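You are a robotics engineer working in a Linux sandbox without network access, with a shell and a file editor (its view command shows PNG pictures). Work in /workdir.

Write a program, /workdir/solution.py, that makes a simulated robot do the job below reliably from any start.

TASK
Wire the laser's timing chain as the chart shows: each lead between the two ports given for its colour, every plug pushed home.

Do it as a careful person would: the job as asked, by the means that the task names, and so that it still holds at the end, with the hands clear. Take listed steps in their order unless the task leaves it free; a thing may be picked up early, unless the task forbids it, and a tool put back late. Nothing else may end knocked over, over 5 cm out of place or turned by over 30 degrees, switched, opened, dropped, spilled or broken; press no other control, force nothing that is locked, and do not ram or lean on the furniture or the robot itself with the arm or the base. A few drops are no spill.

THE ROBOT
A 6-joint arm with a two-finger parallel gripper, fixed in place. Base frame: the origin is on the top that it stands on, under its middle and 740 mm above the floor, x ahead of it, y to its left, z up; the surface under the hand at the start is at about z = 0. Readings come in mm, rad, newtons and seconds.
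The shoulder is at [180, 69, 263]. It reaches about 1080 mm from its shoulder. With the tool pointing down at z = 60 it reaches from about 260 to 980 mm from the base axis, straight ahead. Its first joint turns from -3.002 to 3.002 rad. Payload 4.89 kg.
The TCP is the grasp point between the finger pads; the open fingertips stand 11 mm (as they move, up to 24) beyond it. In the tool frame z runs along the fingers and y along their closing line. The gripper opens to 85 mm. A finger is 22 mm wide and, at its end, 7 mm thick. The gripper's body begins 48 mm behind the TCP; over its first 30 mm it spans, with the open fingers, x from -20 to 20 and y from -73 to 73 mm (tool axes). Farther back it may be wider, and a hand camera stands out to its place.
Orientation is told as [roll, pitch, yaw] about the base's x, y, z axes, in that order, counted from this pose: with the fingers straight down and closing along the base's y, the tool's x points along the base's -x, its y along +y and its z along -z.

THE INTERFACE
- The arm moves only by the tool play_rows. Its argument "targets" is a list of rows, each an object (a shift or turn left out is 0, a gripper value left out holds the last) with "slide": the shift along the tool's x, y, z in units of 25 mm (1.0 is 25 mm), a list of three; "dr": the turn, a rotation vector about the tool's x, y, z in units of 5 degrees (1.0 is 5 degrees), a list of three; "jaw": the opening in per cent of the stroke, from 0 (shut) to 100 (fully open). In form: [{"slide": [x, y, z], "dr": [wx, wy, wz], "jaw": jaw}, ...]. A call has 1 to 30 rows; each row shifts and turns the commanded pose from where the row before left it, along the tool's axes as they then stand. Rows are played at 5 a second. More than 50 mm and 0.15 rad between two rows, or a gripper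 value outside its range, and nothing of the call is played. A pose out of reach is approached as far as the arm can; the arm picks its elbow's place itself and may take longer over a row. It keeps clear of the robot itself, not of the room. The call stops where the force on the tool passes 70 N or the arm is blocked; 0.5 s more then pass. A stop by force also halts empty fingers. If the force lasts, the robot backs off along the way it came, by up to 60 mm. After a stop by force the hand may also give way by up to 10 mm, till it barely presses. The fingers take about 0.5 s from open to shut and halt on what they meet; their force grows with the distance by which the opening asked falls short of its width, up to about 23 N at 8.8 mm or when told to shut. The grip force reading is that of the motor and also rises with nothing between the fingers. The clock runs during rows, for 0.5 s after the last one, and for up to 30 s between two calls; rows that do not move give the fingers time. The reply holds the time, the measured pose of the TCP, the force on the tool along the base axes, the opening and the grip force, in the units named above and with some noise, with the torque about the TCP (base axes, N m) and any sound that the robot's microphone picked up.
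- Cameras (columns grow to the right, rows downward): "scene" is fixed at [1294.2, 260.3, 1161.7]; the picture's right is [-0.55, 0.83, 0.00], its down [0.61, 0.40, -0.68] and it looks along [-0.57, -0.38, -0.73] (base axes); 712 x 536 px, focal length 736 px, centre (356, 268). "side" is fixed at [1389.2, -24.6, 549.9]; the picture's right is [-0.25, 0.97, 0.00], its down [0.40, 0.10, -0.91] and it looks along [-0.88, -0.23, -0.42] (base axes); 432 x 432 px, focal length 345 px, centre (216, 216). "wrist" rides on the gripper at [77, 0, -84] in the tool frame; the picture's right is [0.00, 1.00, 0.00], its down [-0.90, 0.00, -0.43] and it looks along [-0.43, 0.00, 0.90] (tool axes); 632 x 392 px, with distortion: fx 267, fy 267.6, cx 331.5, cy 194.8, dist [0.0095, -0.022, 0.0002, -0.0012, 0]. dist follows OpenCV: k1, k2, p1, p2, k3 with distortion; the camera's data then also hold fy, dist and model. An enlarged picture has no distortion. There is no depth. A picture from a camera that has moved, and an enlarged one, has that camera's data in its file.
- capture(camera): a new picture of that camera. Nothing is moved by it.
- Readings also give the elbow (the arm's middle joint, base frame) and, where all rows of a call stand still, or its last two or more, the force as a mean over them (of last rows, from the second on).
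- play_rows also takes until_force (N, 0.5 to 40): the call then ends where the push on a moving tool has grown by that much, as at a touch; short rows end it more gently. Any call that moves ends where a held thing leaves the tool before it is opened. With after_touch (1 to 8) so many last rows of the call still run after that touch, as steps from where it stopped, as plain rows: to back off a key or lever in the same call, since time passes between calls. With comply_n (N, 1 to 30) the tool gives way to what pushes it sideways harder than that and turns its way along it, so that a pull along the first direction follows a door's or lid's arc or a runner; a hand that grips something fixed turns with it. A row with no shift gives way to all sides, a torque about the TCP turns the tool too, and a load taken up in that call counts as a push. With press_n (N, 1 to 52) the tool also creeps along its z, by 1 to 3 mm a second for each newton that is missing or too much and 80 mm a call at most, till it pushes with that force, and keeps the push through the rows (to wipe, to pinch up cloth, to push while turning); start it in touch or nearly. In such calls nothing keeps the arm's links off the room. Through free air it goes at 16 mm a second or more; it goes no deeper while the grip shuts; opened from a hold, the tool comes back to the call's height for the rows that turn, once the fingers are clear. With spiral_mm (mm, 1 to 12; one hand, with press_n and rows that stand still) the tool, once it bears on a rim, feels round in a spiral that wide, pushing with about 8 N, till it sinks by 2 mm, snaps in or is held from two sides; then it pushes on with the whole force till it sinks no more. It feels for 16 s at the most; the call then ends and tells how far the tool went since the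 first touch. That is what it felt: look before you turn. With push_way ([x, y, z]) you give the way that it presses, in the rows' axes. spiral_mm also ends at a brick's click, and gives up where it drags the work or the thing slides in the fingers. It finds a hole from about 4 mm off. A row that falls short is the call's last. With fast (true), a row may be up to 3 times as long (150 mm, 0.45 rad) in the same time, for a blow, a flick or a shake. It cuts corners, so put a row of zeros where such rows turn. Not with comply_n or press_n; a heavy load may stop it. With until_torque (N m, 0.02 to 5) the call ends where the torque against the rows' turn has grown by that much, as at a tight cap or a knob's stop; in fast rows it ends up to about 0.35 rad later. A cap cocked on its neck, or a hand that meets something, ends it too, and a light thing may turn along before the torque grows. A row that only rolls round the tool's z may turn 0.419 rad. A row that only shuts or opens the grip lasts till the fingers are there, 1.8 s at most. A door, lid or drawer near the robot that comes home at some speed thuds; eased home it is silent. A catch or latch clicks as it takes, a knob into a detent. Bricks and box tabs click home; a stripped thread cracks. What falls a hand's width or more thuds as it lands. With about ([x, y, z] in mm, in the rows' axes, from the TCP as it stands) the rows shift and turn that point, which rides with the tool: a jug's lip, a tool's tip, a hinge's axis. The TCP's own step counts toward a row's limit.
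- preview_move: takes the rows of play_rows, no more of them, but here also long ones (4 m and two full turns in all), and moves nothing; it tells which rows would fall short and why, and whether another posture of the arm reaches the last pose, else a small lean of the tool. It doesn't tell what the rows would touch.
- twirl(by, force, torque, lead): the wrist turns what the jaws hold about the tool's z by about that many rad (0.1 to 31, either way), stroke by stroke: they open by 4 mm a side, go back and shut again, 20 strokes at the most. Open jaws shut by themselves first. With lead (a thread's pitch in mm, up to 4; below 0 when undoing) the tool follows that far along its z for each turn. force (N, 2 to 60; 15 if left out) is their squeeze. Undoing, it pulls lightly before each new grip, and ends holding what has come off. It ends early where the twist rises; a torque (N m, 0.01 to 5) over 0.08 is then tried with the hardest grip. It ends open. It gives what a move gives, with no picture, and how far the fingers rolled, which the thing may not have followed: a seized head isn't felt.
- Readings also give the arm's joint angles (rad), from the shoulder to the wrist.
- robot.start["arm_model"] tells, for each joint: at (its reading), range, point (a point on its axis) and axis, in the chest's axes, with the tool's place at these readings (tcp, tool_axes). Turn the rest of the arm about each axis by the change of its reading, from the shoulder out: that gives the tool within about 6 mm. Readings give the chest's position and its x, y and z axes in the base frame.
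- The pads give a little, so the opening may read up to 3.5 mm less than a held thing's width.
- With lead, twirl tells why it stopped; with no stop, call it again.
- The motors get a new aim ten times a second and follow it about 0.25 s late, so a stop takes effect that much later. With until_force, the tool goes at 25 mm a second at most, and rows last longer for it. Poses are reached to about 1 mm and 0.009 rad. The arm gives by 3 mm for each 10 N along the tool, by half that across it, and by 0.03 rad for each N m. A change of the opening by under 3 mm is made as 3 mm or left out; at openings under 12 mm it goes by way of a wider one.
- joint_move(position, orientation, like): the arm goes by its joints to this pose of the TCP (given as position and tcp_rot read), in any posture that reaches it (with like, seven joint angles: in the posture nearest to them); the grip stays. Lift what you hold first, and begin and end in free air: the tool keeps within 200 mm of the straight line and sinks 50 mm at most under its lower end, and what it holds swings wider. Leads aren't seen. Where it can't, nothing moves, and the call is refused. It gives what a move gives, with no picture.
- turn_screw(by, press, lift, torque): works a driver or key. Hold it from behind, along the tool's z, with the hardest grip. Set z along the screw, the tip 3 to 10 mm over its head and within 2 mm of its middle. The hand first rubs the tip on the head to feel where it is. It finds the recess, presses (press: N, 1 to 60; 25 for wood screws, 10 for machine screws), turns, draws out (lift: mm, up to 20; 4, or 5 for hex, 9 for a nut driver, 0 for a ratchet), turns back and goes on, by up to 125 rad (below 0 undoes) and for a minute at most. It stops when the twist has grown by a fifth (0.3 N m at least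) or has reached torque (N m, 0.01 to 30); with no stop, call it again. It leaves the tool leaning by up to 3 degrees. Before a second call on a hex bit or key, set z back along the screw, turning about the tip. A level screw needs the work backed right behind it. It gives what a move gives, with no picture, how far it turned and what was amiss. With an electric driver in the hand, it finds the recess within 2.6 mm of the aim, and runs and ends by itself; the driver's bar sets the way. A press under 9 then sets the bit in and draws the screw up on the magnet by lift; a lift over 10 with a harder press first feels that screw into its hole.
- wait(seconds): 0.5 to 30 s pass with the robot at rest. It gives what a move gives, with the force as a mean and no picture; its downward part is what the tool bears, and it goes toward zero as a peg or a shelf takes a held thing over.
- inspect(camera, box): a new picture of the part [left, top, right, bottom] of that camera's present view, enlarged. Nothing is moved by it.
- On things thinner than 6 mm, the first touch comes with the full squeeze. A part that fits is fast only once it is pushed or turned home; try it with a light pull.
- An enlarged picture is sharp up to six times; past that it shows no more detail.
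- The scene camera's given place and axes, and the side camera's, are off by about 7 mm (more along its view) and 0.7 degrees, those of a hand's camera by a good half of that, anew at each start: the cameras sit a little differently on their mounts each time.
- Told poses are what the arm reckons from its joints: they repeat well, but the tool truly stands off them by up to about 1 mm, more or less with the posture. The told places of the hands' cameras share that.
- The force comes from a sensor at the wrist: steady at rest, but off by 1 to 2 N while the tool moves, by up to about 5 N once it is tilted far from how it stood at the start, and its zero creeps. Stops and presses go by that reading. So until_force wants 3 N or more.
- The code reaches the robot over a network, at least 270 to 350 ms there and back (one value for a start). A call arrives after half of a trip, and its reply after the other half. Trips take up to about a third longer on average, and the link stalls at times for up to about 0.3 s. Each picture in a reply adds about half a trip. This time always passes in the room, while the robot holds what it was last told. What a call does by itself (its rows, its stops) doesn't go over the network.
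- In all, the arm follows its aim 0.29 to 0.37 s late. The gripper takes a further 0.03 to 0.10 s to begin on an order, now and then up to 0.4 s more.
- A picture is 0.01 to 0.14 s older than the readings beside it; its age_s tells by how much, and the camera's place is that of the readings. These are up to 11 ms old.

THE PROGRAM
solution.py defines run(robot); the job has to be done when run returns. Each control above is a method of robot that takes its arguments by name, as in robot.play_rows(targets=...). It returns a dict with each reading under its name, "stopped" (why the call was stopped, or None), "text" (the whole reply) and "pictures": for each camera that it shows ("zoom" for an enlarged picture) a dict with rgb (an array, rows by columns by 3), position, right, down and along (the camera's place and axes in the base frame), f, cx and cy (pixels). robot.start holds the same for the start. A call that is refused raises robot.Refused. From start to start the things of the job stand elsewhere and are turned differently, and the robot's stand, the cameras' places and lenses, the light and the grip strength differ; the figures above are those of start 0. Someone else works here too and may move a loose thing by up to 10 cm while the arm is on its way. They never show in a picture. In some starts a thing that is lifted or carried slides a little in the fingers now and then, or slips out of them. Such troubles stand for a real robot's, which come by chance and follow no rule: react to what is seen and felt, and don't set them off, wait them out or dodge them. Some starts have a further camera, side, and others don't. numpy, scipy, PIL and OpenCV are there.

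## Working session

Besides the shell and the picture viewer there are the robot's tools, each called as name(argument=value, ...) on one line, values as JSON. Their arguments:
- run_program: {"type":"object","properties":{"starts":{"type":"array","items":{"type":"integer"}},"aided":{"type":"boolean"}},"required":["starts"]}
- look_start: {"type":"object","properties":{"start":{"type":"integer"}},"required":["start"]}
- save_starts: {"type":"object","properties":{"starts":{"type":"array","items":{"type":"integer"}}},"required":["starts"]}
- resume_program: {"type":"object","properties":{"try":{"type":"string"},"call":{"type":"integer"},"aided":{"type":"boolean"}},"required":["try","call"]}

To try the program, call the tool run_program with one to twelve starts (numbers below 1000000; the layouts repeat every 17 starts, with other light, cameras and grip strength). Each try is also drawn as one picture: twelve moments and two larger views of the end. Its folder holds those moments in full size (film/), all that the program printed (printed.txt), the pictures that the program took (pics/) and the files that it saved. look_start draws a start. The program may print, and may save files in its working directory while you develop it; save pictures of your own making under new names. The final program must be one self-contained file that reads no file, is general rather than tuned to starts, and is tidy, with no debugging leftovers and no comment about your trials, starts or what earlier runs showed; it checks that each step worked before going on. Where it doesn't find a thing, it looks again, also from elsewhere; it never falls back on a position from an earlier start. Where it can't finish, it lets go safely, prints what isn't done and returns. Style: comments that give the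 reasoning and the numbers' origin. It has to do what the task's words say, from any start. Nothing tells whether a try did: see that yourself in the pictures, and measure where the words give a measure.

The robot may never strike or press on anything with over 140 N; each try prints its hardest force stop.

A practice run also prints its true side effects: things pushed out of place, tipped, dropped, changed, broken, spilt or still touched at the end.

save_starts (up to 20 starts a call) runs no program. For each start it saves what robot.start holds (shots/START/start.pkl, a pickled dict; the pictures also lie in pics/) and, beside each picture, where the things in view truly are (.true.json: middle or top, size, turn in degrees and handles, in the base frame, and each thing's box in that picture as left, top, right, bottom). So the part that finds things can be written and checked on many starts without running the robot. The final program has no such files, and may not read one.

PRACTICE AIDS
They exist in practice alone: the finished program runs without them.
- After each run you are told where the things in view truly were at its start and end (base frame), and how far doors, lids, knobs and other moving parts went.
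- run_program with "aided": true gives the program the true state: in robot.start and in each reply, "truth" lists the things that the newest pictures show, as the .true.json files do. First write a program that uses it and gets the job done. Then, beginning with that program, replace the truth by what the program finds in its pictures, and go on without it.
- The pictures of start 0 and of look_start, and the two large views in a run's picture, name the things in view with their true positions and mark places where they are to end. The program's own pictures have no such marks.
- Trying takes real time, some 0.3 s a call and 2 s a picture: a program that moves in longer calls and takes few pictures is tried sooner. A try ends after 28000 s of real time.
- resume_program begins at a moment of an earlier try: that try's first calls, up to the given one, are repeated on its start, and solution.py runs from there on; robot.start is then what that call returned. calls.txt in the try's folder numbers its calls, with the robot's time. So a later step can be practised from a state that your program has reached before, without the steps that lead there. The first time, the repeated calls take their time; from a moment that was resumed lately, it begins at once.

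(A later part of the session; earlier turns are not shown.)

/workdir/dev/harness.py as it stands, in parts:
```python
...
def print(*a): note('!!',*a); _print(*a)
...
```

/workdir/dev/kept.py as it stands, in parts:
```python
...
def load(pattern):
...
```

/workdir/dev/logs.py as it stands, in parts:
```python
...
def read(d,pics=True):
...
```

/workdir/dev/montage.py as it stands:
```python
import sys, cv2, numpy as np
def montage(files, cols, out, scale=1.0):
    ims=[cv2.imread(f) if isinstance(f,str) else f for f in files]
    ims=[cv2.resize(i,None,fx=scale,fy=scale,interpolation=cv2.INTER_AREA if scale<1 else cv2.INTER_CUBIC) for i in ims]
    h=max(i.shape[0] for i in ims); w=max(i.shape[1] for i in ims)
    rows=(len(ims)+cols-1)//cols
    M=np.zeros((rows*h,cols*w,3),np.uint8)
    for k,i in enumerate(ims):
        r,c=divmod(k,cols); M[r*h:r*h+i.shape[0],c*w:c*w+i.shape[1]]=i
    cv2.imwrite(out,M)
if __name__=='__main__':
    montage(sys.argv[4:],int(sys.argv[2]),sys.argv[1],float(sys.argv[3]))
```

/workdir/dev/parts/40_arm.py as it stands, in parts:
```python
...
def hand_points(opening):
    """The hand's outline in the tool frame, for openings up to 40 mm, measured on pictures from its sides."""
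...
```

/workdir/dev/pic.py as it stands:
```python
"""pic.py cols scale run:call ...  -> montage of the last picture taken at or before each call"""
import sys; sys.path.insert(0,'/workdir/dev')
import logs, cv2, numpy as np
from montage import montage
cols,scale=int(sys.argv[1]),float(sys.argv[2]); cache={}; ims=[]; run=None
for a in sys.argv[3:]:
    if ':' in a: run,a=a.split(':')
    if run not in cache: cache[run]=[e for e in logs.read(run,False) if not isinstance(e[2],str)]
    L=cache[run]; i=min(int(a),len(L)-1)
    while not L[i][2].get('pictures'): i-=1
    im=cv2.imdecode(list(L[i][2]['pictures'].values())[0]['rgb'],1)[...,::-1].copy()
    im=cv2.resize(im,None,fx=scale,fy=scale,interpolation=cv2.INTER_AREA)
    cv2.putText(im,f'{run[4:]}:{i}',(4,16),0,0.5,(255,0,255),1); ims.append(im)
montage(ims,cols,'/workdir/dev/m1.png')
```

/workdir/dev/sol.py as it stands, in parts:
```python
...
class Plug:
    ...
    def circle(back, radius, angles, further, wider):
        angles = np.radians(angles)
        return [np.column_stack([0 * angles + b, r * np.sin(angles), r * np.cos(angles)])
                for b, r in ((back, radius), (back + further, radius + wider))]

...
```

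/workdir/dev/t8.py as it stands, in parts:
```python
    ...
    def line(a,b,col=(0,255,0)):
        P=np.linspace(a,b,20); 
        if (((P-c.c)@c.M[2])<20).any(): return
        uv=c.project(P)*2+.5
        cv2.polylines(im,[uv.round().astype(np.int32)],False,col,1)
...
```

```bash
cd /workdir/runs; for s in 8 9 10 11; do echo "=== $s"; grep -v -e "  ports" -e "  push True" -e "  held" -e "  sits" -e "  measured" 021_start$s/notes.txt | cut -c1-170 | awk '!seen[substr($0,index($0,"]"))]++' ; done
```

```text
=== 8
[75] rolls {'TRIG': -10, 'CH 1': -10} {'CH 2': {'TRIG', 'CH 1'}}
[75] == blue D [-175.   71.] 81 0.98
[81]   hold Hold(tilt=20, back=38, sink=5.5)
[109] == blue TRIG [-106.  136.] 27 0.92
[125]   hold Hold(tilt=20, back=44, sink=5.5)
[162] == yellow B [72. 94.] -51 0.96
[196] == yellow Q-SWITCH [ 34. 124.] -42 0.96
[230] == green GATE [-66. 140.] -54 0.98
[263] == green C [-180.  241.] -90 0.97
[263]   hold None
[267] !! green lead to C: the fingers came down on something
[273] == green C [-178.  241.] -90 0.99
[278]   laying [ 407. -164.   25.] to [ 421. -236.   27.] 25 5.6
[285] == green C [-189.  173.] -63 0.97
[290]   laying [ 393. -215.   25.] to [ 442. -142.   27.] -25 2.7
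[300] == red A [109. 147.] -84 0.98
[307]   hold Hold(tilt=12, back=39, sink=2.4)
[336] == red LAMP [ 45. 179.] -63 0.99
[370] == green C [-143.  269.] -87 0.98
[375]   laying [ 442. -136.   25.] to [ 396. -213.   27.] 25 3.2
[382] == green C [-194.  174.] -66 0.98
[421] == orange MONITOR [-49. 270.] 66 0.97
[426]   laying [ 459. -117.   25.] to [481. -29.  27.] 25 2.7
[433] == orange MONITOR [-53. 298.] 57 0.97
[467] == orange CH 1 [-14. 368.] 123 0.93
[504] == white E [-101.  160.] 72 0.89
[538] == white CH 2 [-123.  277.] 87 0.93
[556] !! white lead to CH 2: the port can't be reached with the plug held so
[572] == white CH 2 [-124.  278.] 87 0.92
[606] == white CH 2 [-124.  279.] 87 0.92
[640] == white CH 2 [-124.  279.] 87 0.91
[674] == white CH 2 [-123.  279.] 87 0.92
[708] == white CH 2 [-123.  280.] 87 0.91
[742] == white CH 2 [-123.  279.] 87 0.88
[776] == white CH 2 [-124.  280.] 87 0.89
[810] == white CH 2 [-123.  283.] 90 0.91
[844] == white CH 2 [-122.  284.] 90 0.94
[899] !! Not done: no plug in CH 2.
[899] !! real 697 s, cpu 64 s
=== 9
[65] rolls {'TRIG': -10} {'CH 2': {'TRIG'}, 'CH 1': {'TRIG'}}
[65] == yellow B [76. 81.] -102 0.98
[71]   hold Hold(tilt=20, back=38, sink=5.5)
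[99] == yellow Q-SWITCH [ 10. 168.] -111 0.97
[99]   hold None
[104]   laying [ 617. -307.   25.] to [ 724. -175.   27.] -55 5.5
[111] == yellow Q-SWITCH [121. 319.] -147 0.97
[147] == red A [ 87. 212.] -108 0.98
[181] == red LAMP [157. 334.] 162 0.98
[216] == blue TRIG [-75. 101.] 105 0.98
[251] == blue D [-68.  59.] 96 0.99
[251] !! blue lead to D: neither the plug nor its cable can be reached
[257] == blue D [-69.  59.] 96 0.98
[263] == blue D [-68.  59.] 96 0.98
[269] == blue D [-69.  59.] 96 0.99
[281] == white E [-36. 247.] 114 0.92
[315] == white CH 2 [-40. 291.] 117 0.9
[355] == blue D [-68.  59.] 96 0.93
[361] == blue D [-69.  59.] 96 0.94
[367] == orange MONITOR [-144.  251.] 60 0.95
[372]   laying [ 366. -183.   25.] to [387. -95.  27.] 25 2.8
[379] == green C [ 58. 300.] -60 0.98
[384]   laying [ 742. -104.   25.] to [ 751. -147.   27.] 25 3.2
[391] == green C [ 61. 295.] -87 0.98
[425] == green GATE [ -6. 401.] -126 0.98
[460] == orange MONITOR [-159.  280.] 48 0.96
[494] == orange CH 1 [-96. 321.] 123 0.89
[561] !! Not done: no plug in D.
[561] !! real 546 s, cpu 52 s
=== 10
[65] rolls {'TRIG': -10} {'CH 2': {'TRIG'}, 'CH 1': {'TRIG'}}
[65] == red A [104.  98.] -96 0.98
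[71]   hold Hold(tilt=20, back=38, sink=5.5)
[100] == red LAMP [ 92. 145.] -72 0.98
[107]   hold Hold(tilt=12, back=39, sink=2.4)
[139] == blue TRIG [-210.   87.] 111 0.98
[174] == blue D [-194.   62.] 120 0.97
[174]   hold None
[174] !! blue lead to D: neither the plug nor its cable can be reached
[180] == blue D [-193.   63.] 120 0.98
[186] == blue D [-193.   62.] 120 0.97
[192] == blue D [-194.   62.] 120 0.98
[198] == orange MONITOR [-85. 154.] 105 0.94
[233] == orange CH 1 [-140.  181.] 99 0.97
[274] == green C [129. 261.] -117 0.98
[343] == green GATE [ 86. 394.] -150 0.96
[379] == white E [-172.  270.] 111 0.87
[451] == blue D [-196.   62.] 120 0.91
[559] !! Not done: no plug in B, Q-SWITCH, D, CH 2.
[559] !! real 469 s, cpu 61 s
=== 11
[78] rolls {'TRIG': -20, 'CH 2': -20, 'CH 1': -10} {'CH 1': {'TRIG', 'CH 2'}}
[78] == blue TRIG [-193.   40.] 63 0.98
[132]   hold None
[143]   laying [ 186. -357.   25.] to [ 196. -305.   27.] 25 3.1
[150] == red A [-67.  71.] -105 0.97
[157]   hold Hold(tilt=27, back=32, sink=5.5)
[186] == red LAMP [-58. 112.] -105 0.98
[192]   hold Hold(tilt=20, back=38, sink=5.5)
[221] == blue D [-185.   78.] 63 0.83
[228]   hold Hold(tilt=12, back=39, sink=2.4)
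[231] !! blue lead to D: the fingers came down on something
[237] == green C [107. 230.] -69 0.98
[271] == green GATE [-35. 369.] -120 0.98
[305] == white E [-81. 224.] 72 0.75
[378] == white CH 2 [-51. 237.] 42 0.71
[399] !! white lead to CH 2: the lead is caught
[420] == white CH 2 [-195.  105.] -57 0.85
[426]   laying [ 341. -322.   25.] to [ 300. -245.   27.] -25 2.1
[433] == white CH 2 [-238.  198.] -99 0.78
[471] == yellow B [159. 105.] -84 0.98
[505] == yellow Q-SWITCH [183.  30.] -96 0.98
[510]   laying [ 783. -329.   25.] to [ 698. -318.   27.] -75 2.3
[535] == yellow Q-SWITCH [291.  67.] 27 0.94
[542] !! yellow lead to Q-SWITCH: the plug is not where it was seen
[563] == yellow Q-SWITCH [291.  66.] 27 0.94
[573] !! yellow lead to Q-SWITCH: the fingers shut to 0.0 mm
[579] == yellow Q-SWITCH [287.  62.] 30 0.97
[584]   laying [ 756. -349.   25.] to [ 803. -229.   27.] 40 2.1
[591] == yellow Q-SWITCH [356. 212.] 84 0.97
[625] == blue D [-192.   71.] 69 0.76
[631]   laying [ 192. -337.   25.] to [ 206. -249.   27.] 40 3.1
[642] == blue D [-195.   93.] 48 0.91
[652]   laying [ 261. -305.   25.] to [ 260. -242.   27.] 25 3.6
[660] == blue D [-196.  204.] 87 0.97
[710] !! blue lead to D: neither the plug nor its cable can be reached
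[716] == blue D [-197.  204.] 90 0.97
[772] == blue D [-196.  203.] 87 0.97
[940] == orange MONITOR [-220.  167.] 33 0.97
[1000] !! orange lead to MONITOR: neither the plug nor its cable can be reached
[1270] == orange MONITOR [-220.  166.] 33 0.97
[1336] == orange MONITOR [-220.  167.] 33 0.98
[1423] !! Not done: no plug in D, TRIG, MONITOR, CH 1.
[1423] !! real 997 s, cpu 169 s
```

```bash
cd /workdir/dev; python3 pic.py 3 0.9 021_start1:247 021_start3:247 021_start6:319 021_start9:251 021_start10:174 021_start11:716 021_start11:940 021_start3:947 021_start10:65
```

```text
(no output)
```

View /workdir/dev/m1.png

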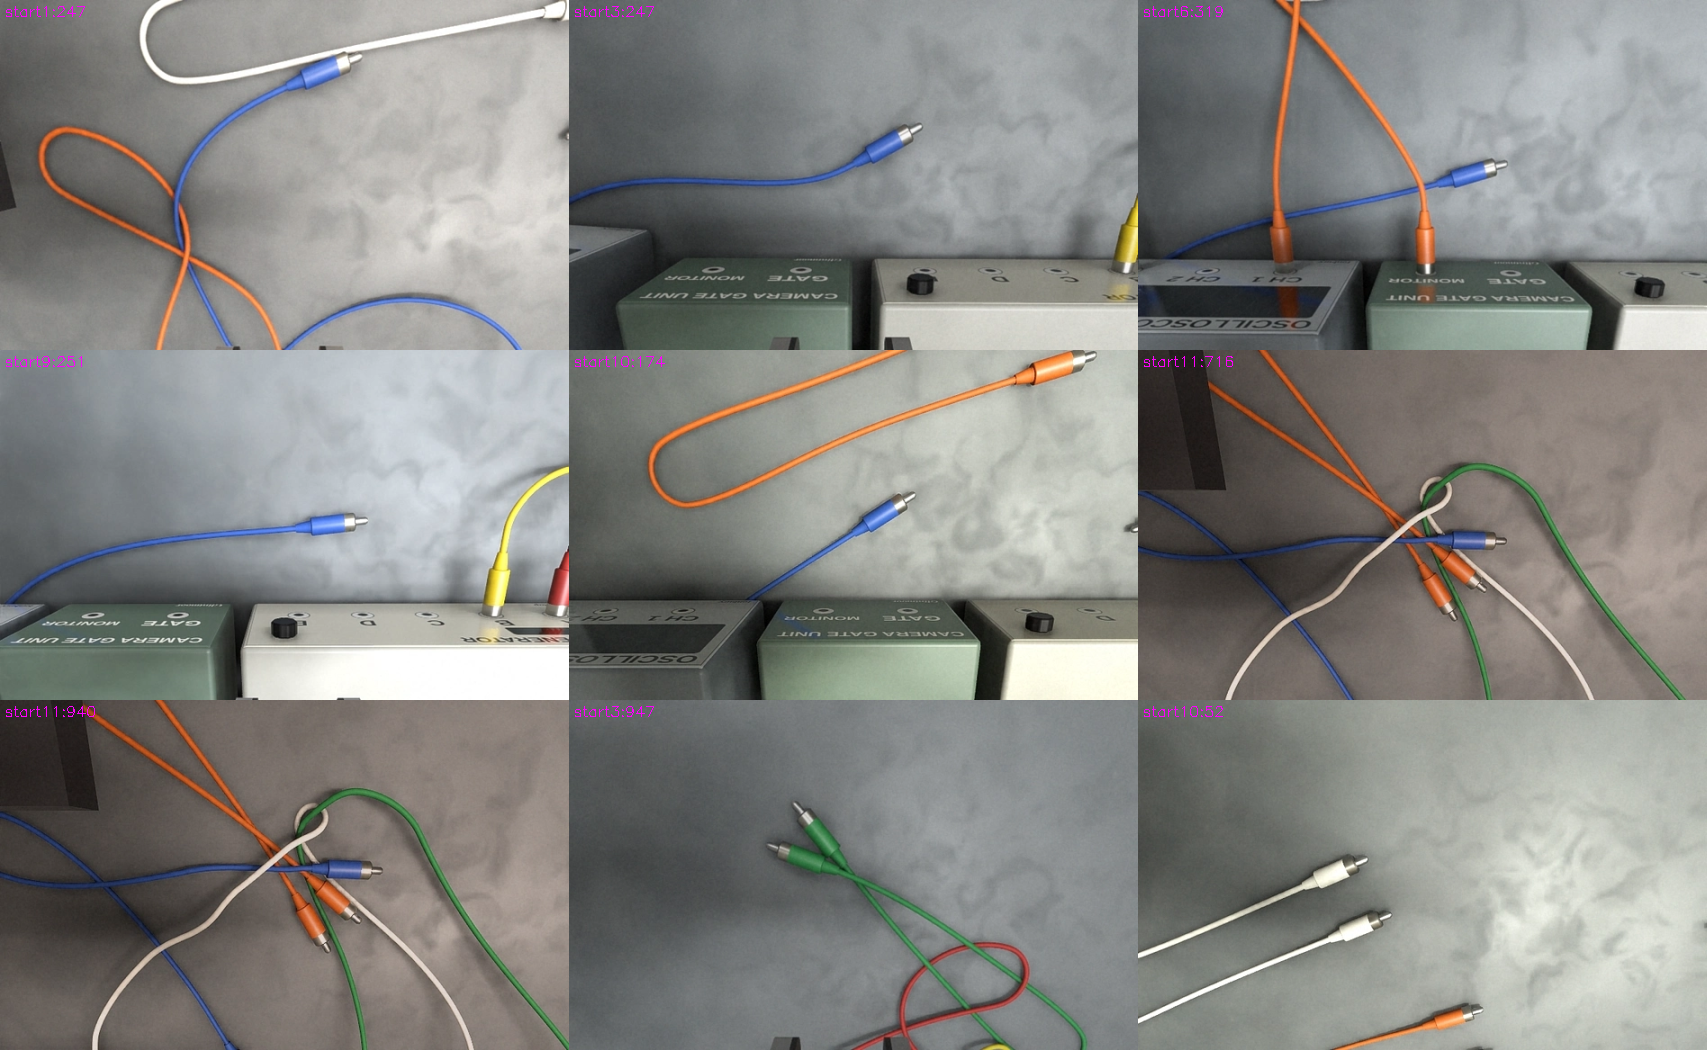

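```bash
cd /workdir/dev; python3 logs.py 021_start5 395 412 | cut -c1-250; echo; python3 logs.py 021_start3 323 360 | cut -c1-200; echo;  python3 logs.py 021_start8 544 558 | cut -c1-200
```

```text
395 inspect {'camera': 'wrist', 'box': [229, 86, 439, 217]}
396 preview 3 every row is in reach
397 play_rows 1 {} t 595.5 [464.9, 5.8, 72.3] [0.009, -0.363, 0.555] F [0.3, 0.6, 0.0] w 23.7  {}
398 play_rows 2 {'until_force': 6} t 598.3 [466.2, 4.8, 27.0] [0.0, -0.363, 0.567] F [0.0, -0.1, 0.4] w 23.7  {}
399 play_rows 1 {} t 599.6 [466.1, 4.8, 27.0] [0.0, -0.365, 0.567] F [0.0, -0.1, 0.4] w 12.7  {}
400 preview 16 would fall short: row 4, 5, 6, 7, 8, 9, 10, 11, 12, 13, 14, 15, 16 (row 4: the arm would meet the robot's body; short by 11.0 mm and 0.052 rad; another posture of the arm reaches the last pose)
401 preview 17 would fall short: row 4, 5, 6, 7, 8, 9, 10, 11, 12, 13, 14, 15, 16, 17 (row 4: the arm would meet the robot's body; short by 8.0 mm and 0.035 rad; another posture of the arm reaches the last pose)
402 preview 17 would fall short: row 5, 6, 7, 8, 9, 10, 11, 12, 13, 14, 15, 16, 17 (row 5: the arm would meet the robot's body; short by 38.0 mm and 0.175 rad; another posture of the arm reaches the last pose)
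403 preview 17 would fall short: row 5, 6, 7, 8, 9, 10, 11, 12, 13, 14, 15, 16, 17 (row 5: the arm would meet the robot's body; short by 15.0 mm and 0.087 rad; another posture of the arm reaches the last pose)
404 preview 18 would fall short: row 4, 5, 6, 7, 8, 9, 10, 11, 12, 13, 14, 15, 16, 17, 18 (row 4: the arm would meet the robot's body; short by 4.0 mm and 0.017 rad; another posture of the arm reaches the last pose)
405 preview 18 would fall short: row 5, 6, 7, 8, 9, 10, 11, 12, 13, 14, 15, 16, 17, 18 (row 5: the arm would meet the robot's body; short by 24.0 mm and 0.122 rad; no clear posture reaches the last pose from here; it does with the tool turned by [0.0
406 preview 18 would fall short: row 6, 7, 8, 9, 10, 11, 12, 13, 14, 15, 16, 17, 18 (row 6: the arm would meet the robot's body; short by 34.0 mm and 0.175 rad; another posture of the arm reaches the last pose)
407 preview 19 would fall short: row 6, 7, 8, 9, 10, 11, 12, 13, 14, 15, 16, 17, 18, 19 (row 6: the arm would meet the robot's body; short by 13.0 mm and 0.07 rad; no clear posture reaches the last pose from here; it does with the tool turned by [0.0
408 play_rows 1 {} t 604.7 [466.1, 4.8, 27.0] [0.0, -0.365, 0.567] F [0.0, -0.3, 0.4] w 23.7  {}
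409 preview 3 every row is in reach
410 play_rows 5 {} t 607.0 [450.4, -4.5, 90.4] [0.0, -0.365, 0.567] F [0.1, 0.1, -0.6] w 23.7  {}
411 preview 11 every row is in reach

323 inspect {'camera': 'wrist', 'box': [217, 75, 440, 214]}
324 preview 3 would fall short: row 1, 2, 3 (row 1: the arm would meet the robot's body; short by 11.0 mm and 0.07 rad; no clear posture reaches the last pose from here; it does with the tool turned b
325 preview 3 would fall short: row 2, 3 (row 2: the arm would meet the robot's body; short by 16.0 mm and 0.0 rad; no clear posture reaches the last pose from here; it does with the tool turned by [-
326 preview 4 would fall short: row 1, 2, 3, 4 (row 1: the arm would meet the robot's body; short by 4.0 mm and 0.052 rad; no clear posture reaches the last pose from here; it does with the tool turne
327 preview 3 every row is in reach
328 play_rows 1 {} t 464.8 [357.0, -120.2, 72.0] [0.004, -0.377, 0.667] F [-0.1, 0.0, -0.3] w 24.3  {}
329 play_rows 1 {'until_force': 6} t 467.6 [356.9, -120.4, 27.5] [-0.002, -0.367, 0.662] F [-0.2, -0.8, -0.4] w 24.3  {}
330 play_rows 1 {} t 469.0 [356.9, -120.4, 27.6] [-0.002, -0.367, 0.66] F [0.5, -1.2, 0.5] w 13.2  {}
331 preview 17 would fall short: row 3, 4, 5, 6, 7, 8, 9, 10, 11, 12, 13, 14, 15, 16, 17 (row 3: the arm would meet the robot's body; short by 4.0 mm and 0.035 rad; another posture of the arm reaches 
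332 preview 18 would fall short: row 3, 4, 5, 6, 7, 8, 9, 10, 11, 12, 13, 14, 15, 16, 17, 18 (row 3: the arm would meet the robot's body; short by 5.0 mm and 0.052 rad; another posture of the arm reac
333 preview 18 would fall short: row 4, 5, 6, 7, 8, 9, 10, 11, 12, 13, 14, 15, 16, 17, 18 (row 4: the arm would meet the robot's body; short by 21.0 mm and 0.157 rad; another posture of the arm reache
334 preview 18 would fall short: row 4, 5, 6, 7, 8, 9, 10, 11, 12, 13, 14, 15, 16, 17, 18 (row 4: the arm would meet the robot's body; short by 9.0 mm and 0.07 rad; another posture of the arm reaches 
335 preview 19 would fall short: row 3, 4, 5, 6, 7, 8, 9, 10, 11, 12, 13, 14, 15, 16, 17, 18, 19 (row 3: the arm would meet the robot's body; short by 6.0 mm and 0.052 rad; another posture of the arm 
336 preview 19 would fall short: row 4, 5, 6, 7, 8, 9, 10, 11, 12, 13, 14, 15, 16, 17, 18, 19 (row 4: the arm would meet the robot's body; short by 12.0 mm and 0.087 rad; no clear posture reaches the 
337 preview 19 would fall short: row 4, 5, 6, 7, 8, 9, 10, 11, 12, 13, 14, 15, 16, 17, 18, 19 (row 4: the arm would meet the robot's body; short by 16.0 mm and 0.14 rad; another posture of the arm rea
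338 preview 19 would fall short: row 6, 7, 8, 9, 10, 11, 12, 13, 14, 15, 16, 17, 18, 19 (row 6: the arm would meet the robot's body; short by 21.0 mm and 0.175 rad; another posture of the arm reaches 
339 preview 20 would fall short: row 3, 4, 5, 6, 7, 8, 9, 10, 11, 12, 13, 14, 15, 16, 17, 18, 19, 20 (row 3: the arm would meet the robot's body; short by 6.0 mm and 0.052 rad; another posture of the 
340 preview 20 would fall short: row 4, 5, 6, 7, 8, 9, 10, 11, 12, 13, 14, 15, 16, 17, 18, 19, 20 (row 4: the arm would meet the robot's body; short by 18.0 mm and 0.157 rad; another posture of the ar
341 preview 20 would fall short: row 19, 20 (row 19: the arm would meet the robot's body; short by 33.0 mm and 0.0 rad; no clear posture reaches the last pose from here; it does with the tool turned b
342 preview 18 would fall short: row 4, 5, 6, 7, 8, 9, 10, 11, 12, 13, 14, 15, 16, 17, 18 (row 4: the arm would meet the robot's body; short by 7.0 mm and 0.052 rad; another posture of the arm reaches
343 preview 20 would fall short: row 3, 4, 5, 6, 7, 8, 9, 10, 11, 12, 13, 14, 15, 16, 17, 18, 19, 20 (row 3: the arm would meet the robot's body; short by 8.0 mm and 0.07 rad; another posture of the a
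344 preview 21 would fall short: row 4, 5, 6, 7, 8, 9, 10, 11, 12, 13, 14, 15, 16, 17, 18, 19, 20, 21 (row 4: the arm would meet the robot's body; short by 19.0 mm and 0.157 rad; another posture of th
345 preview 19 would fall short: row 4, 5, 6, 7, 8, 9, 10, 11, 12, 13, 14, 15, 16, 17, 18, 19 (row 4: the arm would meet the robot's body; short by 15.0 mm and 0.122 rad; another posture of the arm re
346 preview 21 would fall short: row 3, 4, 5, 6, 7, 8, 9, 10, 11, 12, 13, 14, 15, 16, 17, 18, 19, 20, 21 (row 3: the arm would meet the robot's body; short by 8.0 mm and 0.07 rad; another posture of t
347 preview 19 would fall short: row 6, 7, 8, 9, 10, 11, 12, 13, 14, 15, 16, 17, 18, 19 (row 6: the arm would meet the robot's body; short by 10.0 mm and 0.087 rad; another posture of the arm reaches 
348 preview 21 would fall short: row 3, 4, 5, 6, 7, 8, 9, 10, 11, 12, 13, 14, 15, 16, 17, 18, 19, 20, 21 (row 3: the arm would meet the robot's body; short by 3.0 mm and 0.035 rad; another posture of 
349 preview 20 would fall short: row 4, 5, 6, 7, 8, 9, 10, 11, 12, 13, 14, 15, 16, 17, 18, 19, 20 (row 4: the arm would meet the robot's body; short by 18.0 mm and 0.157 rad; another posture of the ar
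350 preview 22 would fall short: row 3, 4, 5, 6, 7, 8, 9, 10, 11, 12, 13, 14, 15, 16, 17, 18, 19, 20, 21 (row 3: the arm would meet the robot's body; short by 7.0 mm and 0.07 rad; another posture of t
351 preview 20 would fall short: row 18, 19, 20 (row 18: the arm would meet the robot's body; short by 4.0 mm and 0.0 rad; no clear posture reaches the last pose from here; it does with the tool turne
352 preview 22 would fall short: row 3, 4, 5, 6, 7, 8, 9, 10, 11, 12, 13, 14, 15, 16, 17, 18, 19, 20, 21, 22 (row 3: the arm would meet the robot's body; short by 4.0 mm and 0.035 rad; another posture
353 preview 21 would fall short: row 4, 5, 6, 7, 8, 9, 10, 11, 12, 13, 14, 15, 16, 17, 18, 19, 20, 21 (row 4: the arm would meet the robot's body; short by 20.0 mm and 0.157 rad; another posture of th
354 preview 23 would fall short: row 3, 4, 5, 6, 7, 8, 9, 10, 11, 12, 13, 14, 15, 16, 17, 18, 19 (row 3: the arm would meet the robot's body; short by 5.0 mm and 0.035 rad; another posture of the arm 
355 preview 21 would fall short: row 4, 5, 6, 7, 8, 9, 10, 11, 12, 13, 14, 15, 16, 17, 18, 19, 20, 21 (row 4: the arm would meet the robot's body; short by 22.0 mm and 0.192 rad; another posture of th
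356 preview 22 would fall short: row 3, 4, 5, 6, 7, 8, 9, 10, 11, 12, 13, 14, 15, 16, 17, 18, 19, 20, 21, 22 (row 3: the arm would meet the robot's body; short by 4.0 mm and 0.035 rad; another posture
357 preview 23 would fall short: row 3, 4, 5, 6, 7, 8, 9, 10, 11, 12, 13, 14, 15, 16, 17, 18, 19 (row 3: the arm would meet the robot's body; short by 5.0 mm and 0.035 rad; another posture of the arm 
358 play_rows 1 {} t 482.6 [356.9, -120.4, 27.6] [-0.002, -0.367, 0.66] F [0.2, -0.8, 0.0] w 23.7  {}
359 preview 3 every row is in reach

544 inspect {'camera': 'wrist', 'box': [234, 95, 421, 211]}
545 preview 3 every row is in reach
546 play_rows 1 {} t 843.8 [413.7, -126.7, 72.3] [-0.005, -0.361, -0.066] F [0.3, 0.4, 1.5] w 23.6  {}
547 play_rows 2 {'until_force': 6} t 846.6 [413.4, -126.2, 26.7] [0.0, -0.368, -0.068] F [0.1, 0.9, 1.7] w 23.6  {}
548 play_rows 1 {} t 848.0 [412.7, -125.1, 26.6] [0.0, -0.368, -0.077] F [0.2, 0.9, 1.7] w 12.8  {}
549 preview 13 would fall short: row 3, 4, 5, 6, 7, 8, 9, 10, 11, 12, 13 (row 3: the arm would meet the robot's body; short by 21.0 mm and 0.105 rad; another posture of the arm reaches the last pose)
550 preview 14 would fall short: row 3, 4, 5, 6, 7, 8, 9, 10, 11, 12, 13, 14 (row 3: the arm would meet the robot's body; short by 16.0 mm and 0.087 rad; another posture of the arm reaches the last po
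551 preview 14 would fall short: row 3, 4, 5, 6, 7, 8, 9, 10, 11, 12, 13, 14 (row 3: the arm would meet the robot's body; short by 16.0 mm and 0.087 rad; another posture of the arm reaches the last po
552 preview 14 would fall short: row 4, 5, 6, 7, 8, 9, 10, 11, 12, 13, 14 (row 4: the arm would meet the robot's body; short by 32.0 mm and 0.192 rad; another posture of the arm reaches the last pose)
553 preview 15 would fall short: row 3, 4, 5, 6, 7, 8, 9, 10, 11, 12, 13, 14, 15 (row 3: the arm would meet the robot's body; short by 14.0 mm and 0.07 rad; another posture of the arm reaches the last
554 preview 15 would fall short: row 3, 4, 5, 6, 7, 8, 9, 10, 11, 12, 13, 14, 15 (row 3: the arm would meet the robot's body; short by 12.0 mm and 0.07 rad; no clear posture reaches the last pose from
555 preview 15 would fall short: row 4, 5, 6, 7, 8, 9, 10, 11, 12, 13, 14, 15 (row 4: the arm would meet the robot's body; short by 23.0 mm and 0.14 rad; another posture of the arm reaches the last po
556 preview 16 would fall short: row 4, 5, 6, 7, 8, 9, 10, 11, 12, 13, 14, 15, 16 (row 4: the arm would meet the robot's body; short by 14.0 mm and 0.087 rad; no clear posture reaches the last pose fr
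557 play_rows 1 {} t 853.0 [412.7, -125.1, 26.6] [0.0, -0.368, -0.077] F [0.0, 1.1, 1.7] w 23.6  {}
```

```bash
cd /workdir/dev; python3 -c "
import logs,numpy as np
L=logs.read('021_start5',False)
m=L[0][2]['arm_model']
for k,v in m.items(): print(k,v)
print([k for k in L[0][2]])
print(L[405][2])
"; ls /workdir/runs | wc -l; ls /workdir/runs | tr '\n' ' '; sed -n 1,60p t9.py | head -80
```

```text
at [-0.99082, 0.0103, 0.0, 1.83347, 1.84359, 1.57115, -0.9903]
range [[-2.96706, 2.96706], [-1.65806, 1.95477], [0.0, 0.0], [0.03491, 2.86234], [-1.15192, 4.76475], [-2.96706, 2.96706], [-3.05433, 3.05433]]
point [[60.0, 0.0, 0.0], [175.4, 75.6, 0.0], [175.4, 75.6, 0.0], [68.2, 0.2, 425.0], [275.1, -315.6, 319.4], [381.3, -246.0, 319.4], [436.1, -329.6, 219.4]]
axis [[0.0, 0.0, 1.0], [0.8365, 0.548, 0.0], [0.0, 0.0, 0.0], [0.8365, 0.548, 0.0], [-0.8365, -0.548, 0.0], [-0.548, 0.8365, 0.0001], [-0.0003, -0.0001, -1.0]]
slides [False, False, False, False, False, False, False]
tcp [436.1, -329.6, 77.3]
tool_axes [[-1.0, 0.0004, 0.0003], [0.0004, 1.0, -0.0001], [-0.0003, -0.0001, -1.0]]
['stopped', 'text', 'clock', 'position', 'tcp_rot', 'ft_force', 'ft_torque', 'grip_width', 'gripper_force', 'joint angles', 'elbow', 'chest position', 'chest axes', 'truth', 'pictures', 'arm_model']
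{'stopped': None, 'text': "would fall short: row 5, 6, 7, 8, 9, 10, 11, 12, 13, 14, 15, 16, 17, 18 (row 5: the arm would meet the robot's body; short by 24.0 mm and 0.122 rad; no clear posture reaches the last pose from here; it does with the tool turned by [0.035, 0.244, -0.087] rad about the base axes)", 'would fall short': "row 5, 6, 7, 8, 9, 10, 11, 12, 13, 14, 15, 16, 17, 18 (row 5: the arm would meet the robot's body; short by 24.0 mm and 0.122 rad; no clear posture reaches the last pose from here; it does with the tool turned by [0.035, 0.244, -0.087] rad about the base axes)", 'truth': [{'name': 'green lead', 'centre': [462.0, -237.0, 15.0], 'corners': [[485.0, -128.0, 2.0], [446.0, -128.0, 2.0], [370.0, -364.0, 40.0], [545.0, -364.0, 40.0]], 'top_z': 40.0}, {'name': 'green plug', 'centre': [370.0, -388.0, 40.0], 'size': [13.0, 13.0, 52.0], 'yaw': 179.0, 'tilt': 90, 'foot_top_z': [32.0, 48.0]}, {'name': 'green plug', 'centre': [545.0, -388.0, 40.0], 'size': [13.0, 13.0, 52.0], 'yaw': 168.0, 'tilt': 91, 'foot_top_z': [33.0, 47.0]}, {'name': 'white lead', 'centre': [365.0, -174.0, 12.0], 'corners': [[456.0, -2.0, 6.0], [312.0, -113.0, 2.0], [277.0, -196.0, 6.0], [455.0, -364.0, 40.0]], 'top_z': 40.0}, {'name': 'white plug', 'centre': [476.0, 11.0, 6.0], 'size': [13.0, 13.0, 52.0], 'yaw': 123.0, 'tilt': 90, 'foot_top_z': [-1.0, 14.0]}, {'name': 'white plug', 'centre': [455.0, -388.0, 40.0], 'size': [13.0, 13.0, 52.0], 'yaw': 4.0, 'tilt': 90, 'foot_top_z': [33.0, 47.0]}, {'name': 'red lead', 'centre': [759.0, -252.0, 5.0], 'corners': [[636.0, -186.0, 7.0], [636.0, -210.0, 7.0], [864.0, -312.0, 2.0], [873.0, -283.0, 3.0]], 'top_z': 7.0}, {'name': 'red plug', 'centre': [614.0, -176.0, 7.0], 'size': [13.0, 13.0, 52.0], 'yaw': -97.0, 'tilt': 90, 'foot_top_z': [0.0, 13.0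]}, {'name': 'red plug', 'centre': [613.0, -201.0, 7.0], 'size': [13.0, 13.0, 52.0], 'yaw': -113.0, 'tilt': 90, 'foot_top_z': [-1.0, 14.0]}, {'name': 'orange lead', 'centre': [280.0, -242.0, 16.0], 'corners': [[297.0, -135.0, 2.0], [210.0, -364.0, 39.0], [310.0, -364.0, 39.0], [327.0, -138.0, 3.0]], 'top_z': 39.0}, {'name': 'orange plug', 'centre': [210.0, -388.0, 40.0], 'size': [13.0, 13.0, 52.0], 'yaw': 66.0, 'tilt': 91, 'foot_top_z': [33.0, 47.0]}, {'name': 'orange plug', 'centre': [310.0, -388.0, 40.0], 'size': [13.0, 13.0, 52.0], 'yaw': 175.0, 'tilt': 91, 'foot_top_z': [32.0, 48.0]}, {'name': 'yellow lead', 'centre': [715.0, -265.0, 14.0], 'corners': [[757.0, -197.0, 2.0], [590.0, -359.0, 40.0], [590.0, -364.0, 40.0], [809.0, -236.0, 2.0]], 'top_z': 40.0}, {'name': 'yellow plug', 'centre': [758.0, -345.0, 39.0], 'size': [13.0, 13.0, 52.0], 'yaw': 47.0, 'tilt': 92, 'foot_top_z': [32.0, 47.0]}, {'name': 'yellow plug', 'centre': [590.0, -388.0, 40.0], 'size': [13.0, 13.0, 52.0], 'yaw': 164.0, 'tilt': 90, 'foot_top_z': [33.0, 47.0]}, {'name': 'blue lead', 'centre': [297.0, -308.0, 26.0], 'corners': [[490.0, -341.0, 40.0], [108.0, -338.0, 36.0], [100.0, -364.0, 40.0], [498.0, -363.0, 39.0]], 'top_z': 40.0}], 'pictures': {}}
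48
002_start9 003_start0 004_start0 005_start0 006_start0 006_start4 006_start7 007_start2 007_start4 007_start7 009_start1 009_start3 009_start5 009_start6 009_start7 009_start8 010_start10 010_start11 010_start12 010_start13 010_start14 010_start15 010_start16 010_start9 011_start0 012_start0 013_start0 014_start0 015_start0 015_start10 015_start13 015_start26 015_start28 016_start0 017_start0 018_start0 019_start0 020_start0 020_start1 020_start3 021_start1 021_start10 021_start11 021_start3 021_start5 021_start6 021_start8 021_start9 import sys; sys.path.insert(0,'dev')
from sol import *
import logs, glob, json, pickle
np.set_printoptions(precision=2,suppress=True,linewidth=200)
stats={}
for d in sorted(glob.glob('runs/009_*')+glob.glob('runs/010_*')):
    L=logs.read(d[5:])
    caps=[r for n,k,r in L if n=='capture'][-6:]
    for r in caps:
        v=View(r['pictures']['wrist'])
        lg=np.log(v.rgb.astype(np.float32)+12)
        bg=np.median(lg[:220].reshape(-1,3),0)
        for t in r.get('truth',[]):
            if t['name']=='blue lead':
                c=[c for c in t['corners'] if c[2]>=5]
                if not c: continue
                t=dict(name='blue',centre=c[0])
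            elif 'plug' not in t['name']: continue
            p=np.array(t['centre']); px=v.project(p)
            if not v.shows(px,15) or px[1]>235: continue
            x,y=px.round().astype(int)
            patch=(lg[y-14:y+15,x-14:x+15]-bg).reshape(-1,3)
            a=patch[:,0]-patch[:,1]; b=patch[:,1]-patch[:,2]
            X=a+b/2; Y=b*0.866
            ch=np.hypot(X,Y)
            if 'white' in t['name']:
                i=np.argsort(-patch.mean(1))[:150]
                stats.setdefault(t['name'],[]).append((np.median(ch[i]),np.median(patch[i].mean(1)),np.median(patch[i].mean(1))-np.median(patch.mean(1))))
            else:
                i=np.argsort(-ch)[:150]
                stats.setdefault(t['name'],[]).append((np.degrees(np.arctan2(np.median(Y[i]),np.median(X[i]))),np.median(ch[i]),np.median(patch[i].mean(1))))
for k,s in stats.items(): print(k,len(s),'\n',np.percentile(s,[0,5,50,95,100],axis=0).T)

# blue: by hue
```

View /workdir/start0/pics/000_scene.png

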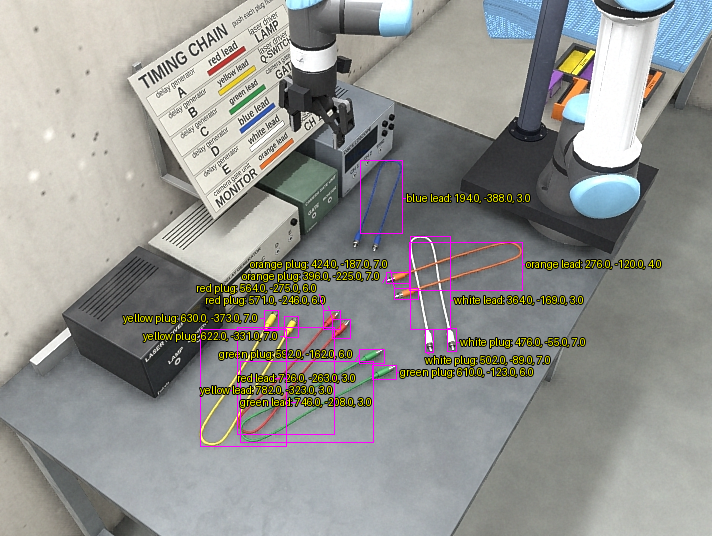

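```bash
cd /workdir/dev; cat > prevdata.py <<'EOF'
"""collect (pose, label, reason) from all logged previews and reached poses"""
import sys; sys.path.insert(0,'/workdir/dev')
import logs, glob, re, pickle, numpy as np
from scipy.spatial.transform import Rotation
from collections import Counter
TOOL_DOWN=np.diag([-1.,1,-1])
out=[]; why=Counter(); reached=[]
for d in sorted(glob.glob('/workdir/runs/*')):
    name=d.split('/')[-1]
    try: L=logs.read(name,False)
    except Exception: continue
    if not L or not isinstance(L[0][2],dict) or 'arm_model' not in L[0][2]: continue
    cur=None
    for i,(n,kw,rep) in enumerate(L):
        if isinstance(rep,str): continue
        if 'position' in rep and 'tcp_rot' in rep:
            cur=(np.array(rep['position']),Rotation.from_euler('xyz',rep['tcp_rot']).as_matrix()@TOOL_DOWN)
            if 'joint angles' in rep: reached.append((name,cur[0],cur[1],rep['joint angles'],rep.get('elbow')))
        if n=='preview_move':
            p,R=cur[0].copy(),cur[1].copy(); short=rep.get('would fall short')
            first=int(re.search(r'\d+',short).group()) if short else 99
            reason=short.split('(')[1].split(';')[0].split(':')[1].strip() if short else ''
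            why[re.sub(r'-?[\d.]+','#',reason)]+=1
            by=re.search(r'short by ([\d.]+) mm and ([\d.]+) rad',short) if short else None
            prev=(p.copy(),R.copy())
            for k,row in enumerate(kw['targets'],1):
                p=p+R@(25*np.array(row.get('slide',[0,0,0]))); R=R@Rotation.from_rotvec(np.radians(5)*np.array(row.get('dr',[0,0,0]))).as_matrix()
                out.append(dict(run=name,call=i,row=k,p=p.copy(),R=R.copy(),prev=prev,bad=k==first,reason=reason if k==first else '',by=by and (float(by[1]),float(by[2])),model=L[0][2]['arm_model'] if False else None))
                prev=(p.copy(),R.copy())
                if k==first: break
pickle.dump((out,reached),open('prev.pkl','wb')); print(len(out),sum(o['bad'] for o in out),len(reached)); print(why)
EOF
python3 prevdata.py
python3 -c "
import logs,glob,numpy as np
for d in sorted(glob.glob('/workdir/runs/02[01]*'))+sorted(glob.glob('/workdir/runs/007*')):
    import pickle
    n,kw,r=pickle.load(open(d+'/log.pkl','rb')); m=r['arm_model']; print(d[-12:],m['point'][0],r['chest position'],np.round(r['chest axes'],3)[0], round(np.linalg.norm(np.subtract(m['point'][6],m['tcp'])),1))
"
```

```text
45890 3053 4722
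Counter({"the arm would meet the robot's body": 2940, '': 2654, 'joint # at its end': 113})
s/020_start0 [60.0, 0.0, 0.0] [-0.1, -0.2, 263.0] [1. 0. 0.] 142.0
s/020_start1 [60.0, 0.0, 0.0] [-0.2, 0.1, 262.8] [1. 0. 0.] 142.1
s/020_start3 [60.0, 0.0, 0.0] [0.1, 0.0, 263.0] [1. 0. 0.] 142.0
s/021_start1 [60.0, 0.0, 0.0] [-0.2, 0.1, 262.8] [1. 0. 0.] 142.1
/021_start10 [60.0, 0.0, 0.0] [0.1, 0.0, 263.0] [1. 0. 0.] 142.0
/021_start11 [60.0, 0.0, 0.0] [-0.1, 0.1, 262.8] [1. 0. 0.] 142.0
s/021_start3 [60.0, 0.0, 0.0] [0.1, 0.0, 263.0] [1. 0. 0.] 142.0
s/021_start5 [60.0, 0.0, 0.0] [0.2, 0.1, 263.0] [1. 0. 0.] 142.1
s/021_start6 [60.0, 0.0, 0.0] [-0.1, -0.1, 262.8] [1. 0. 0.] 142.0
s/021_start8 [60.0, 0.0, 0.0] [-0.1, -0.1, 263.1] [1. 0. 0.] 142.1
s/021_start9 [60.0, 0.0, 0.0] [-0.1, 0.0, 263.0] [1. 0. 0.] 142.0
s/007_start2 [60.0, 0.0, 0.0] [-0.1, -0.1, 263.0] [1. 0. 0.] 142.0
s/007_start4 [60.0, 0.0, 0.0] [-0.0, 0.2, 262.9] [1. 0. 0.] 142.0
s/007_start7 [60.0, 0.0, 0.0] [0.0, -0.0, 263.2] [1. 0. 0.] 142.1
```

```bash
cd /workdir/dev; cat > body.py <<'EOF'
import pickle, numpy as np
np.set_printoptions(precision=1,suppress=True,linewidth=200)
out,reached=pickle.load(open('prev.pkl','rb'))
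UP=np.array([0,0,1.])
def unit(v): return v/np.linalg.norm(v,axis=-1,keepdims=True)
def ik(p,R):
    along=R[...,2]; W=p-along*242.0
    piv=np.array([60,0,263.])
    x,y=(W-piv)[...,0],(W-piv)[...,1]
    q1=np.arctan2(y,x)-np.arcsin(np.minimum(134/np.hypot(x,y),1))
    fwd=np.stack([np.cos(q1),np.sin(q1),0*q1],-1); side=np.stack([-np.sin(q1),np.cos(q1),0*q1],-1)
    inward=unit(np.cross(side,along))
    P5=W+100*inward; P4=P5-127*side
    r=((P4-piv)*fwd).sum(-1); h=(P4-piv)[...,2]; d=np.hypot(r,h)
    a=np.arctan2(h,r)+np.arccos(np.clip((425**2+d*d-392**2)/(2*425*d),-1,1))
    E=piv+7*side+425*(np.cos(a)[...,None]*fwd+np.sin(a)[...,None]*UP)
    q2=np.pi/2-a
    q3=np.pi-np.arccos(np.clip((425**2+392**2-d*d)/(2*425*392),-1,1))
    return dict(W=W,q1=q1,fwd=fwd,side=side,inward=inward,P5=P5,P4=P4,E=E,q2=q2,q3=q3,r=r,h=h,d=d,along=along,piv=piv,p=p,R=R)
if __name__=='__main__':
    P=np.array([r[1] for r in reached]); R=np.array([r[2] for r in reached]); Q=np.array([r[3] for r in reached]); E=np.array([r[4] for r in reached])
    k=ik(P,R)
    print(np.percentile(np.abs(k['E']-E).max(1),[50,90,99,100]), np.percentile(np.abs(k['q3']-Q[:,3])*57,[50,99]),np.percentile(np.abs(k['q2']-Q[:,1])*57,[50,99]))
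    print(np.degrees(Q.min(0)),np.degrees(Q.max(0)))
    P=np.array([o['p'] for o in out]); R=np.array([o['R'] for o in out]); bad=np.array([o['bad'] for o in out]); body=np.array(['body' in o['reason'] for o in out])
    k=ik(P,R)
    import matplotlib
EOF
python3 body.py; python3 - <<'EOF'
import sys; sys.path.insert(0,'/workdir/dev')
import os; os.chdir('/workdir/dev')
from body import *
import cv2
from collections import Counter
P=np.array([o['p'] for o in out]); R=np.array([o['R'] for o in out]); bad=np.array([o['bad'] for o in out]); body=np.array(['body' in o['reason'] for o in out])
print(Counter(o['reason'] for o in out if o['bad']))
k=ik(P,R)
im=np.full((900,1600,3),255,np.uint8)
def plot(x,y,x0,y0,s):
    for m,c in ((~bad,(0,170,0)),(body,(0,0,255)),(bad&~body,(255,0,0))):
        for a,b in zip(x[m],y[m]): cv2.circle(im,(int(x0+a*s),int(y0-b*s)),1,c,-1)
plot(k['r'],k['h'],50,400,1.0)
plot(P[:,0],P[:,1],900,250,0.8)
Wr=((k['W']-k['piv'])*k['fwd']).sum(1)
plot(Wr,k['W'][:,2]-263,50,850,1.0)
for x in range(0,700,100): cv2.line(im,(50+x,0),(50+x,900),(200,200,200),1)
for y in (400,850): cv2.line(im,(0,y),(800,y),(200,200,200),1)
cv2.imwrite('m1.png',im)
EOF
```

```text
[0.4 0.6 0.9 1.2] [0.  0.1] [0.  0.1]
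[-135.5  -34.     0.    39.8   75.    68.6 -172.2] [  6.1  63.6   0.  159.8 242.6 127.1 172.8]
Counter({"the arm would meet the robot's body": 2940, 'joint 6 at its end': 113})Traceback (most recent call last):
  File "/workdir/dev/body.py", line 27, in <module>
    import matplotlib
ModuleNotFoundError: No module named 'matplotlib'
```

View /workdir/dev/m1.png

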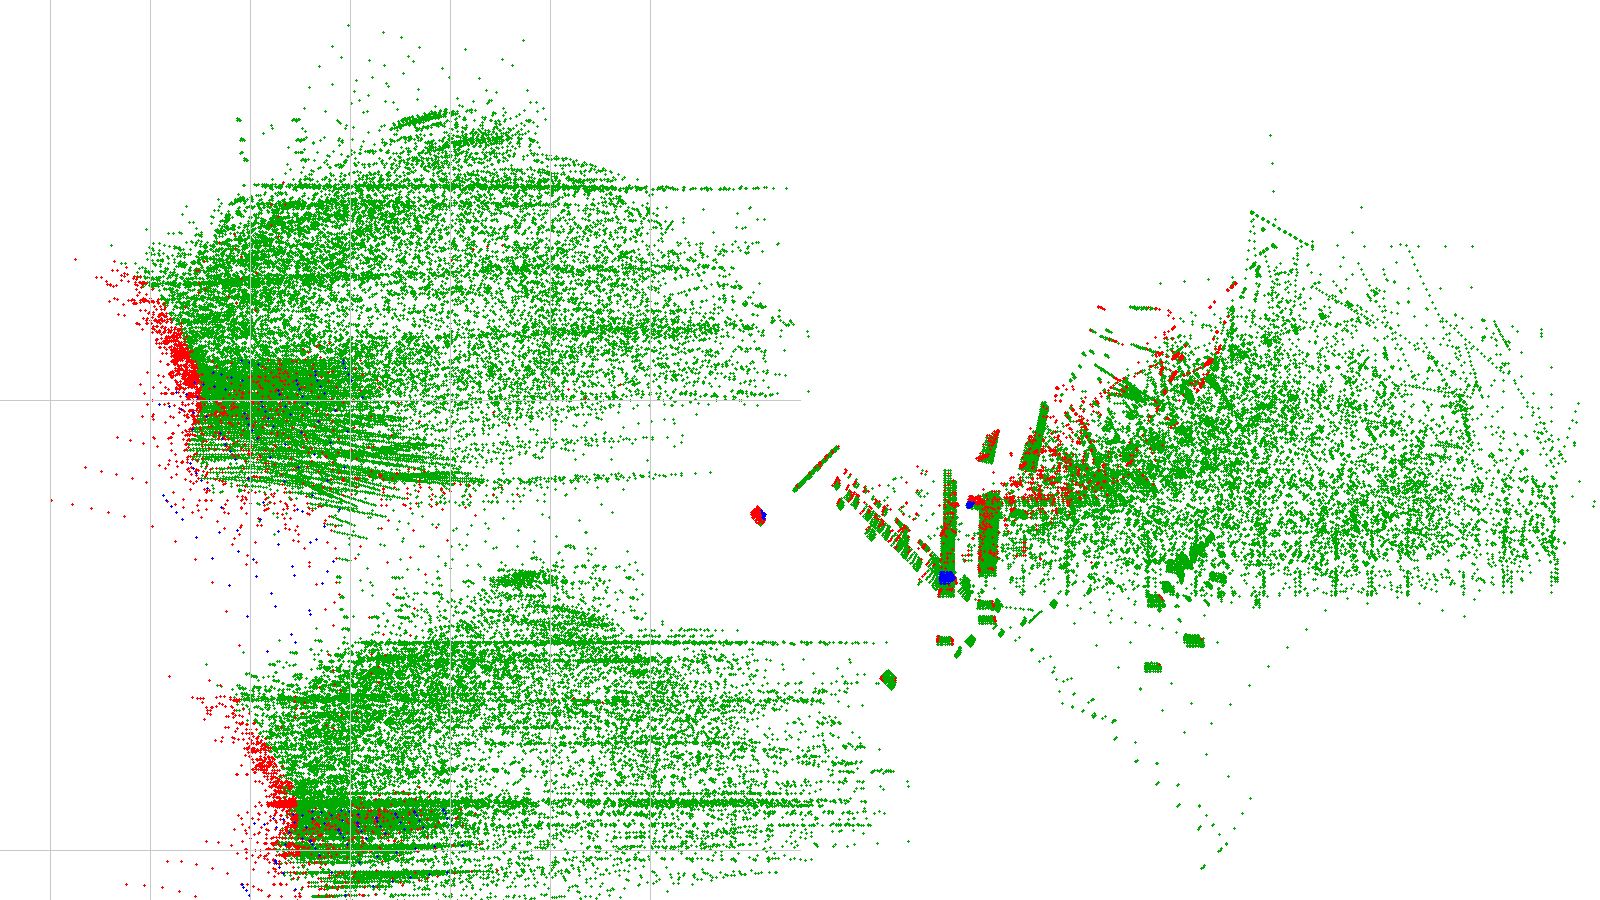

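```bash
cd /workdir/dev; sed -i 's/^    import matplotlib//' body.py; cat > body2.py <<'EOF'
from body import *
import sys; from sol import hand_points
P=np.array([o['p'] for o in out]); R=np.array([o['R'] for o in out]); bad=np.array([o['bad'] for o in out]); body=np.array(['body' in o['reason'] for o in out])
k=ik(P,R); d=k['d']; ok=~bad
print('d ok',np.sort(d[ok])[:20],np.percentile(d[ok],[0.1,0.5,1]))
for lo in range(120,200,4):
    m=(d>=lo)&(d<lo+4); print(lo,(m&ok).sum(),(m&body).sum())
rest=body&(d>160); print(rest.sum())
# plate
def boxd(x,lo,hi):
    c=(np.add(lo,hi))/2; h=(np.subtract(hi,lo))/2; b=np.abs(x-c)-h
    return np.linalg.norm(np.maximum(b,0),axis=-1)+np.minimum(b.max(-1),0)
H=hand_points(24)[::3]
near=(np.hypot(P[:,0],P[:,1])<520)&(d>160)&(ok|body)
idx=np.nonzero(near)[0]
pts=P[idx,None]+np.einsum('nij,kj->nki',R[idx],H)
dp=boxd(pts,[-140,-220,60],[140,130,100]).min(1)
for lo in range(-30,120,5):
    m=(dp>=lo)&(dp<lo+5); print('plate',lo,(m&ok[idx]).sum(),(m&body[idx]).sum())
EOF
python3 body2.py
```

```text
d ok [141.7 144.2 144.4 144.4 144.4 144.5 144.6 144.6 144.7 144.9 145.2 145.4 145.4 145.4 145.4 145.4 145.4 145.5 145.6 145.6] [146.  147.7 149.6]
120 0 152
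124 0 51
128 0 142
132 0 155
136 0 512
140 1 476
144 243 381
148 485 186
152 1094 75
156 703 11
160 832 13
164 654 27
168 681 13
172 481 29
176 610 12
180 585 28
184 648 16
188 459 15
192 605 17
196 590 10
689
plate -30 0 0
plate -25 0 0
plate -20 0 12
plate -15 7 17
plate -10 29 55
plate -5 175 58
plate 0 338 31
plate 5 564 21
plate 10 705 21
plate 15 642 13
plate 20 650 26
plate 25 575 21
plate 30 580 23
plate 35 638 40
plate 40 646 44
plate 45 538 35
plate 50 642 26
plate 55 469 22
plate 60 610 31
plate 65 573 18
plate 70 641 18
plate 75 391 19
plate 80 623 10
plate 85 672 24
plate 90 719 13
plate 95 663 12
plate 100 581 12
plate 105 661 10
plate 110 830 2
plate 115 770 3
```

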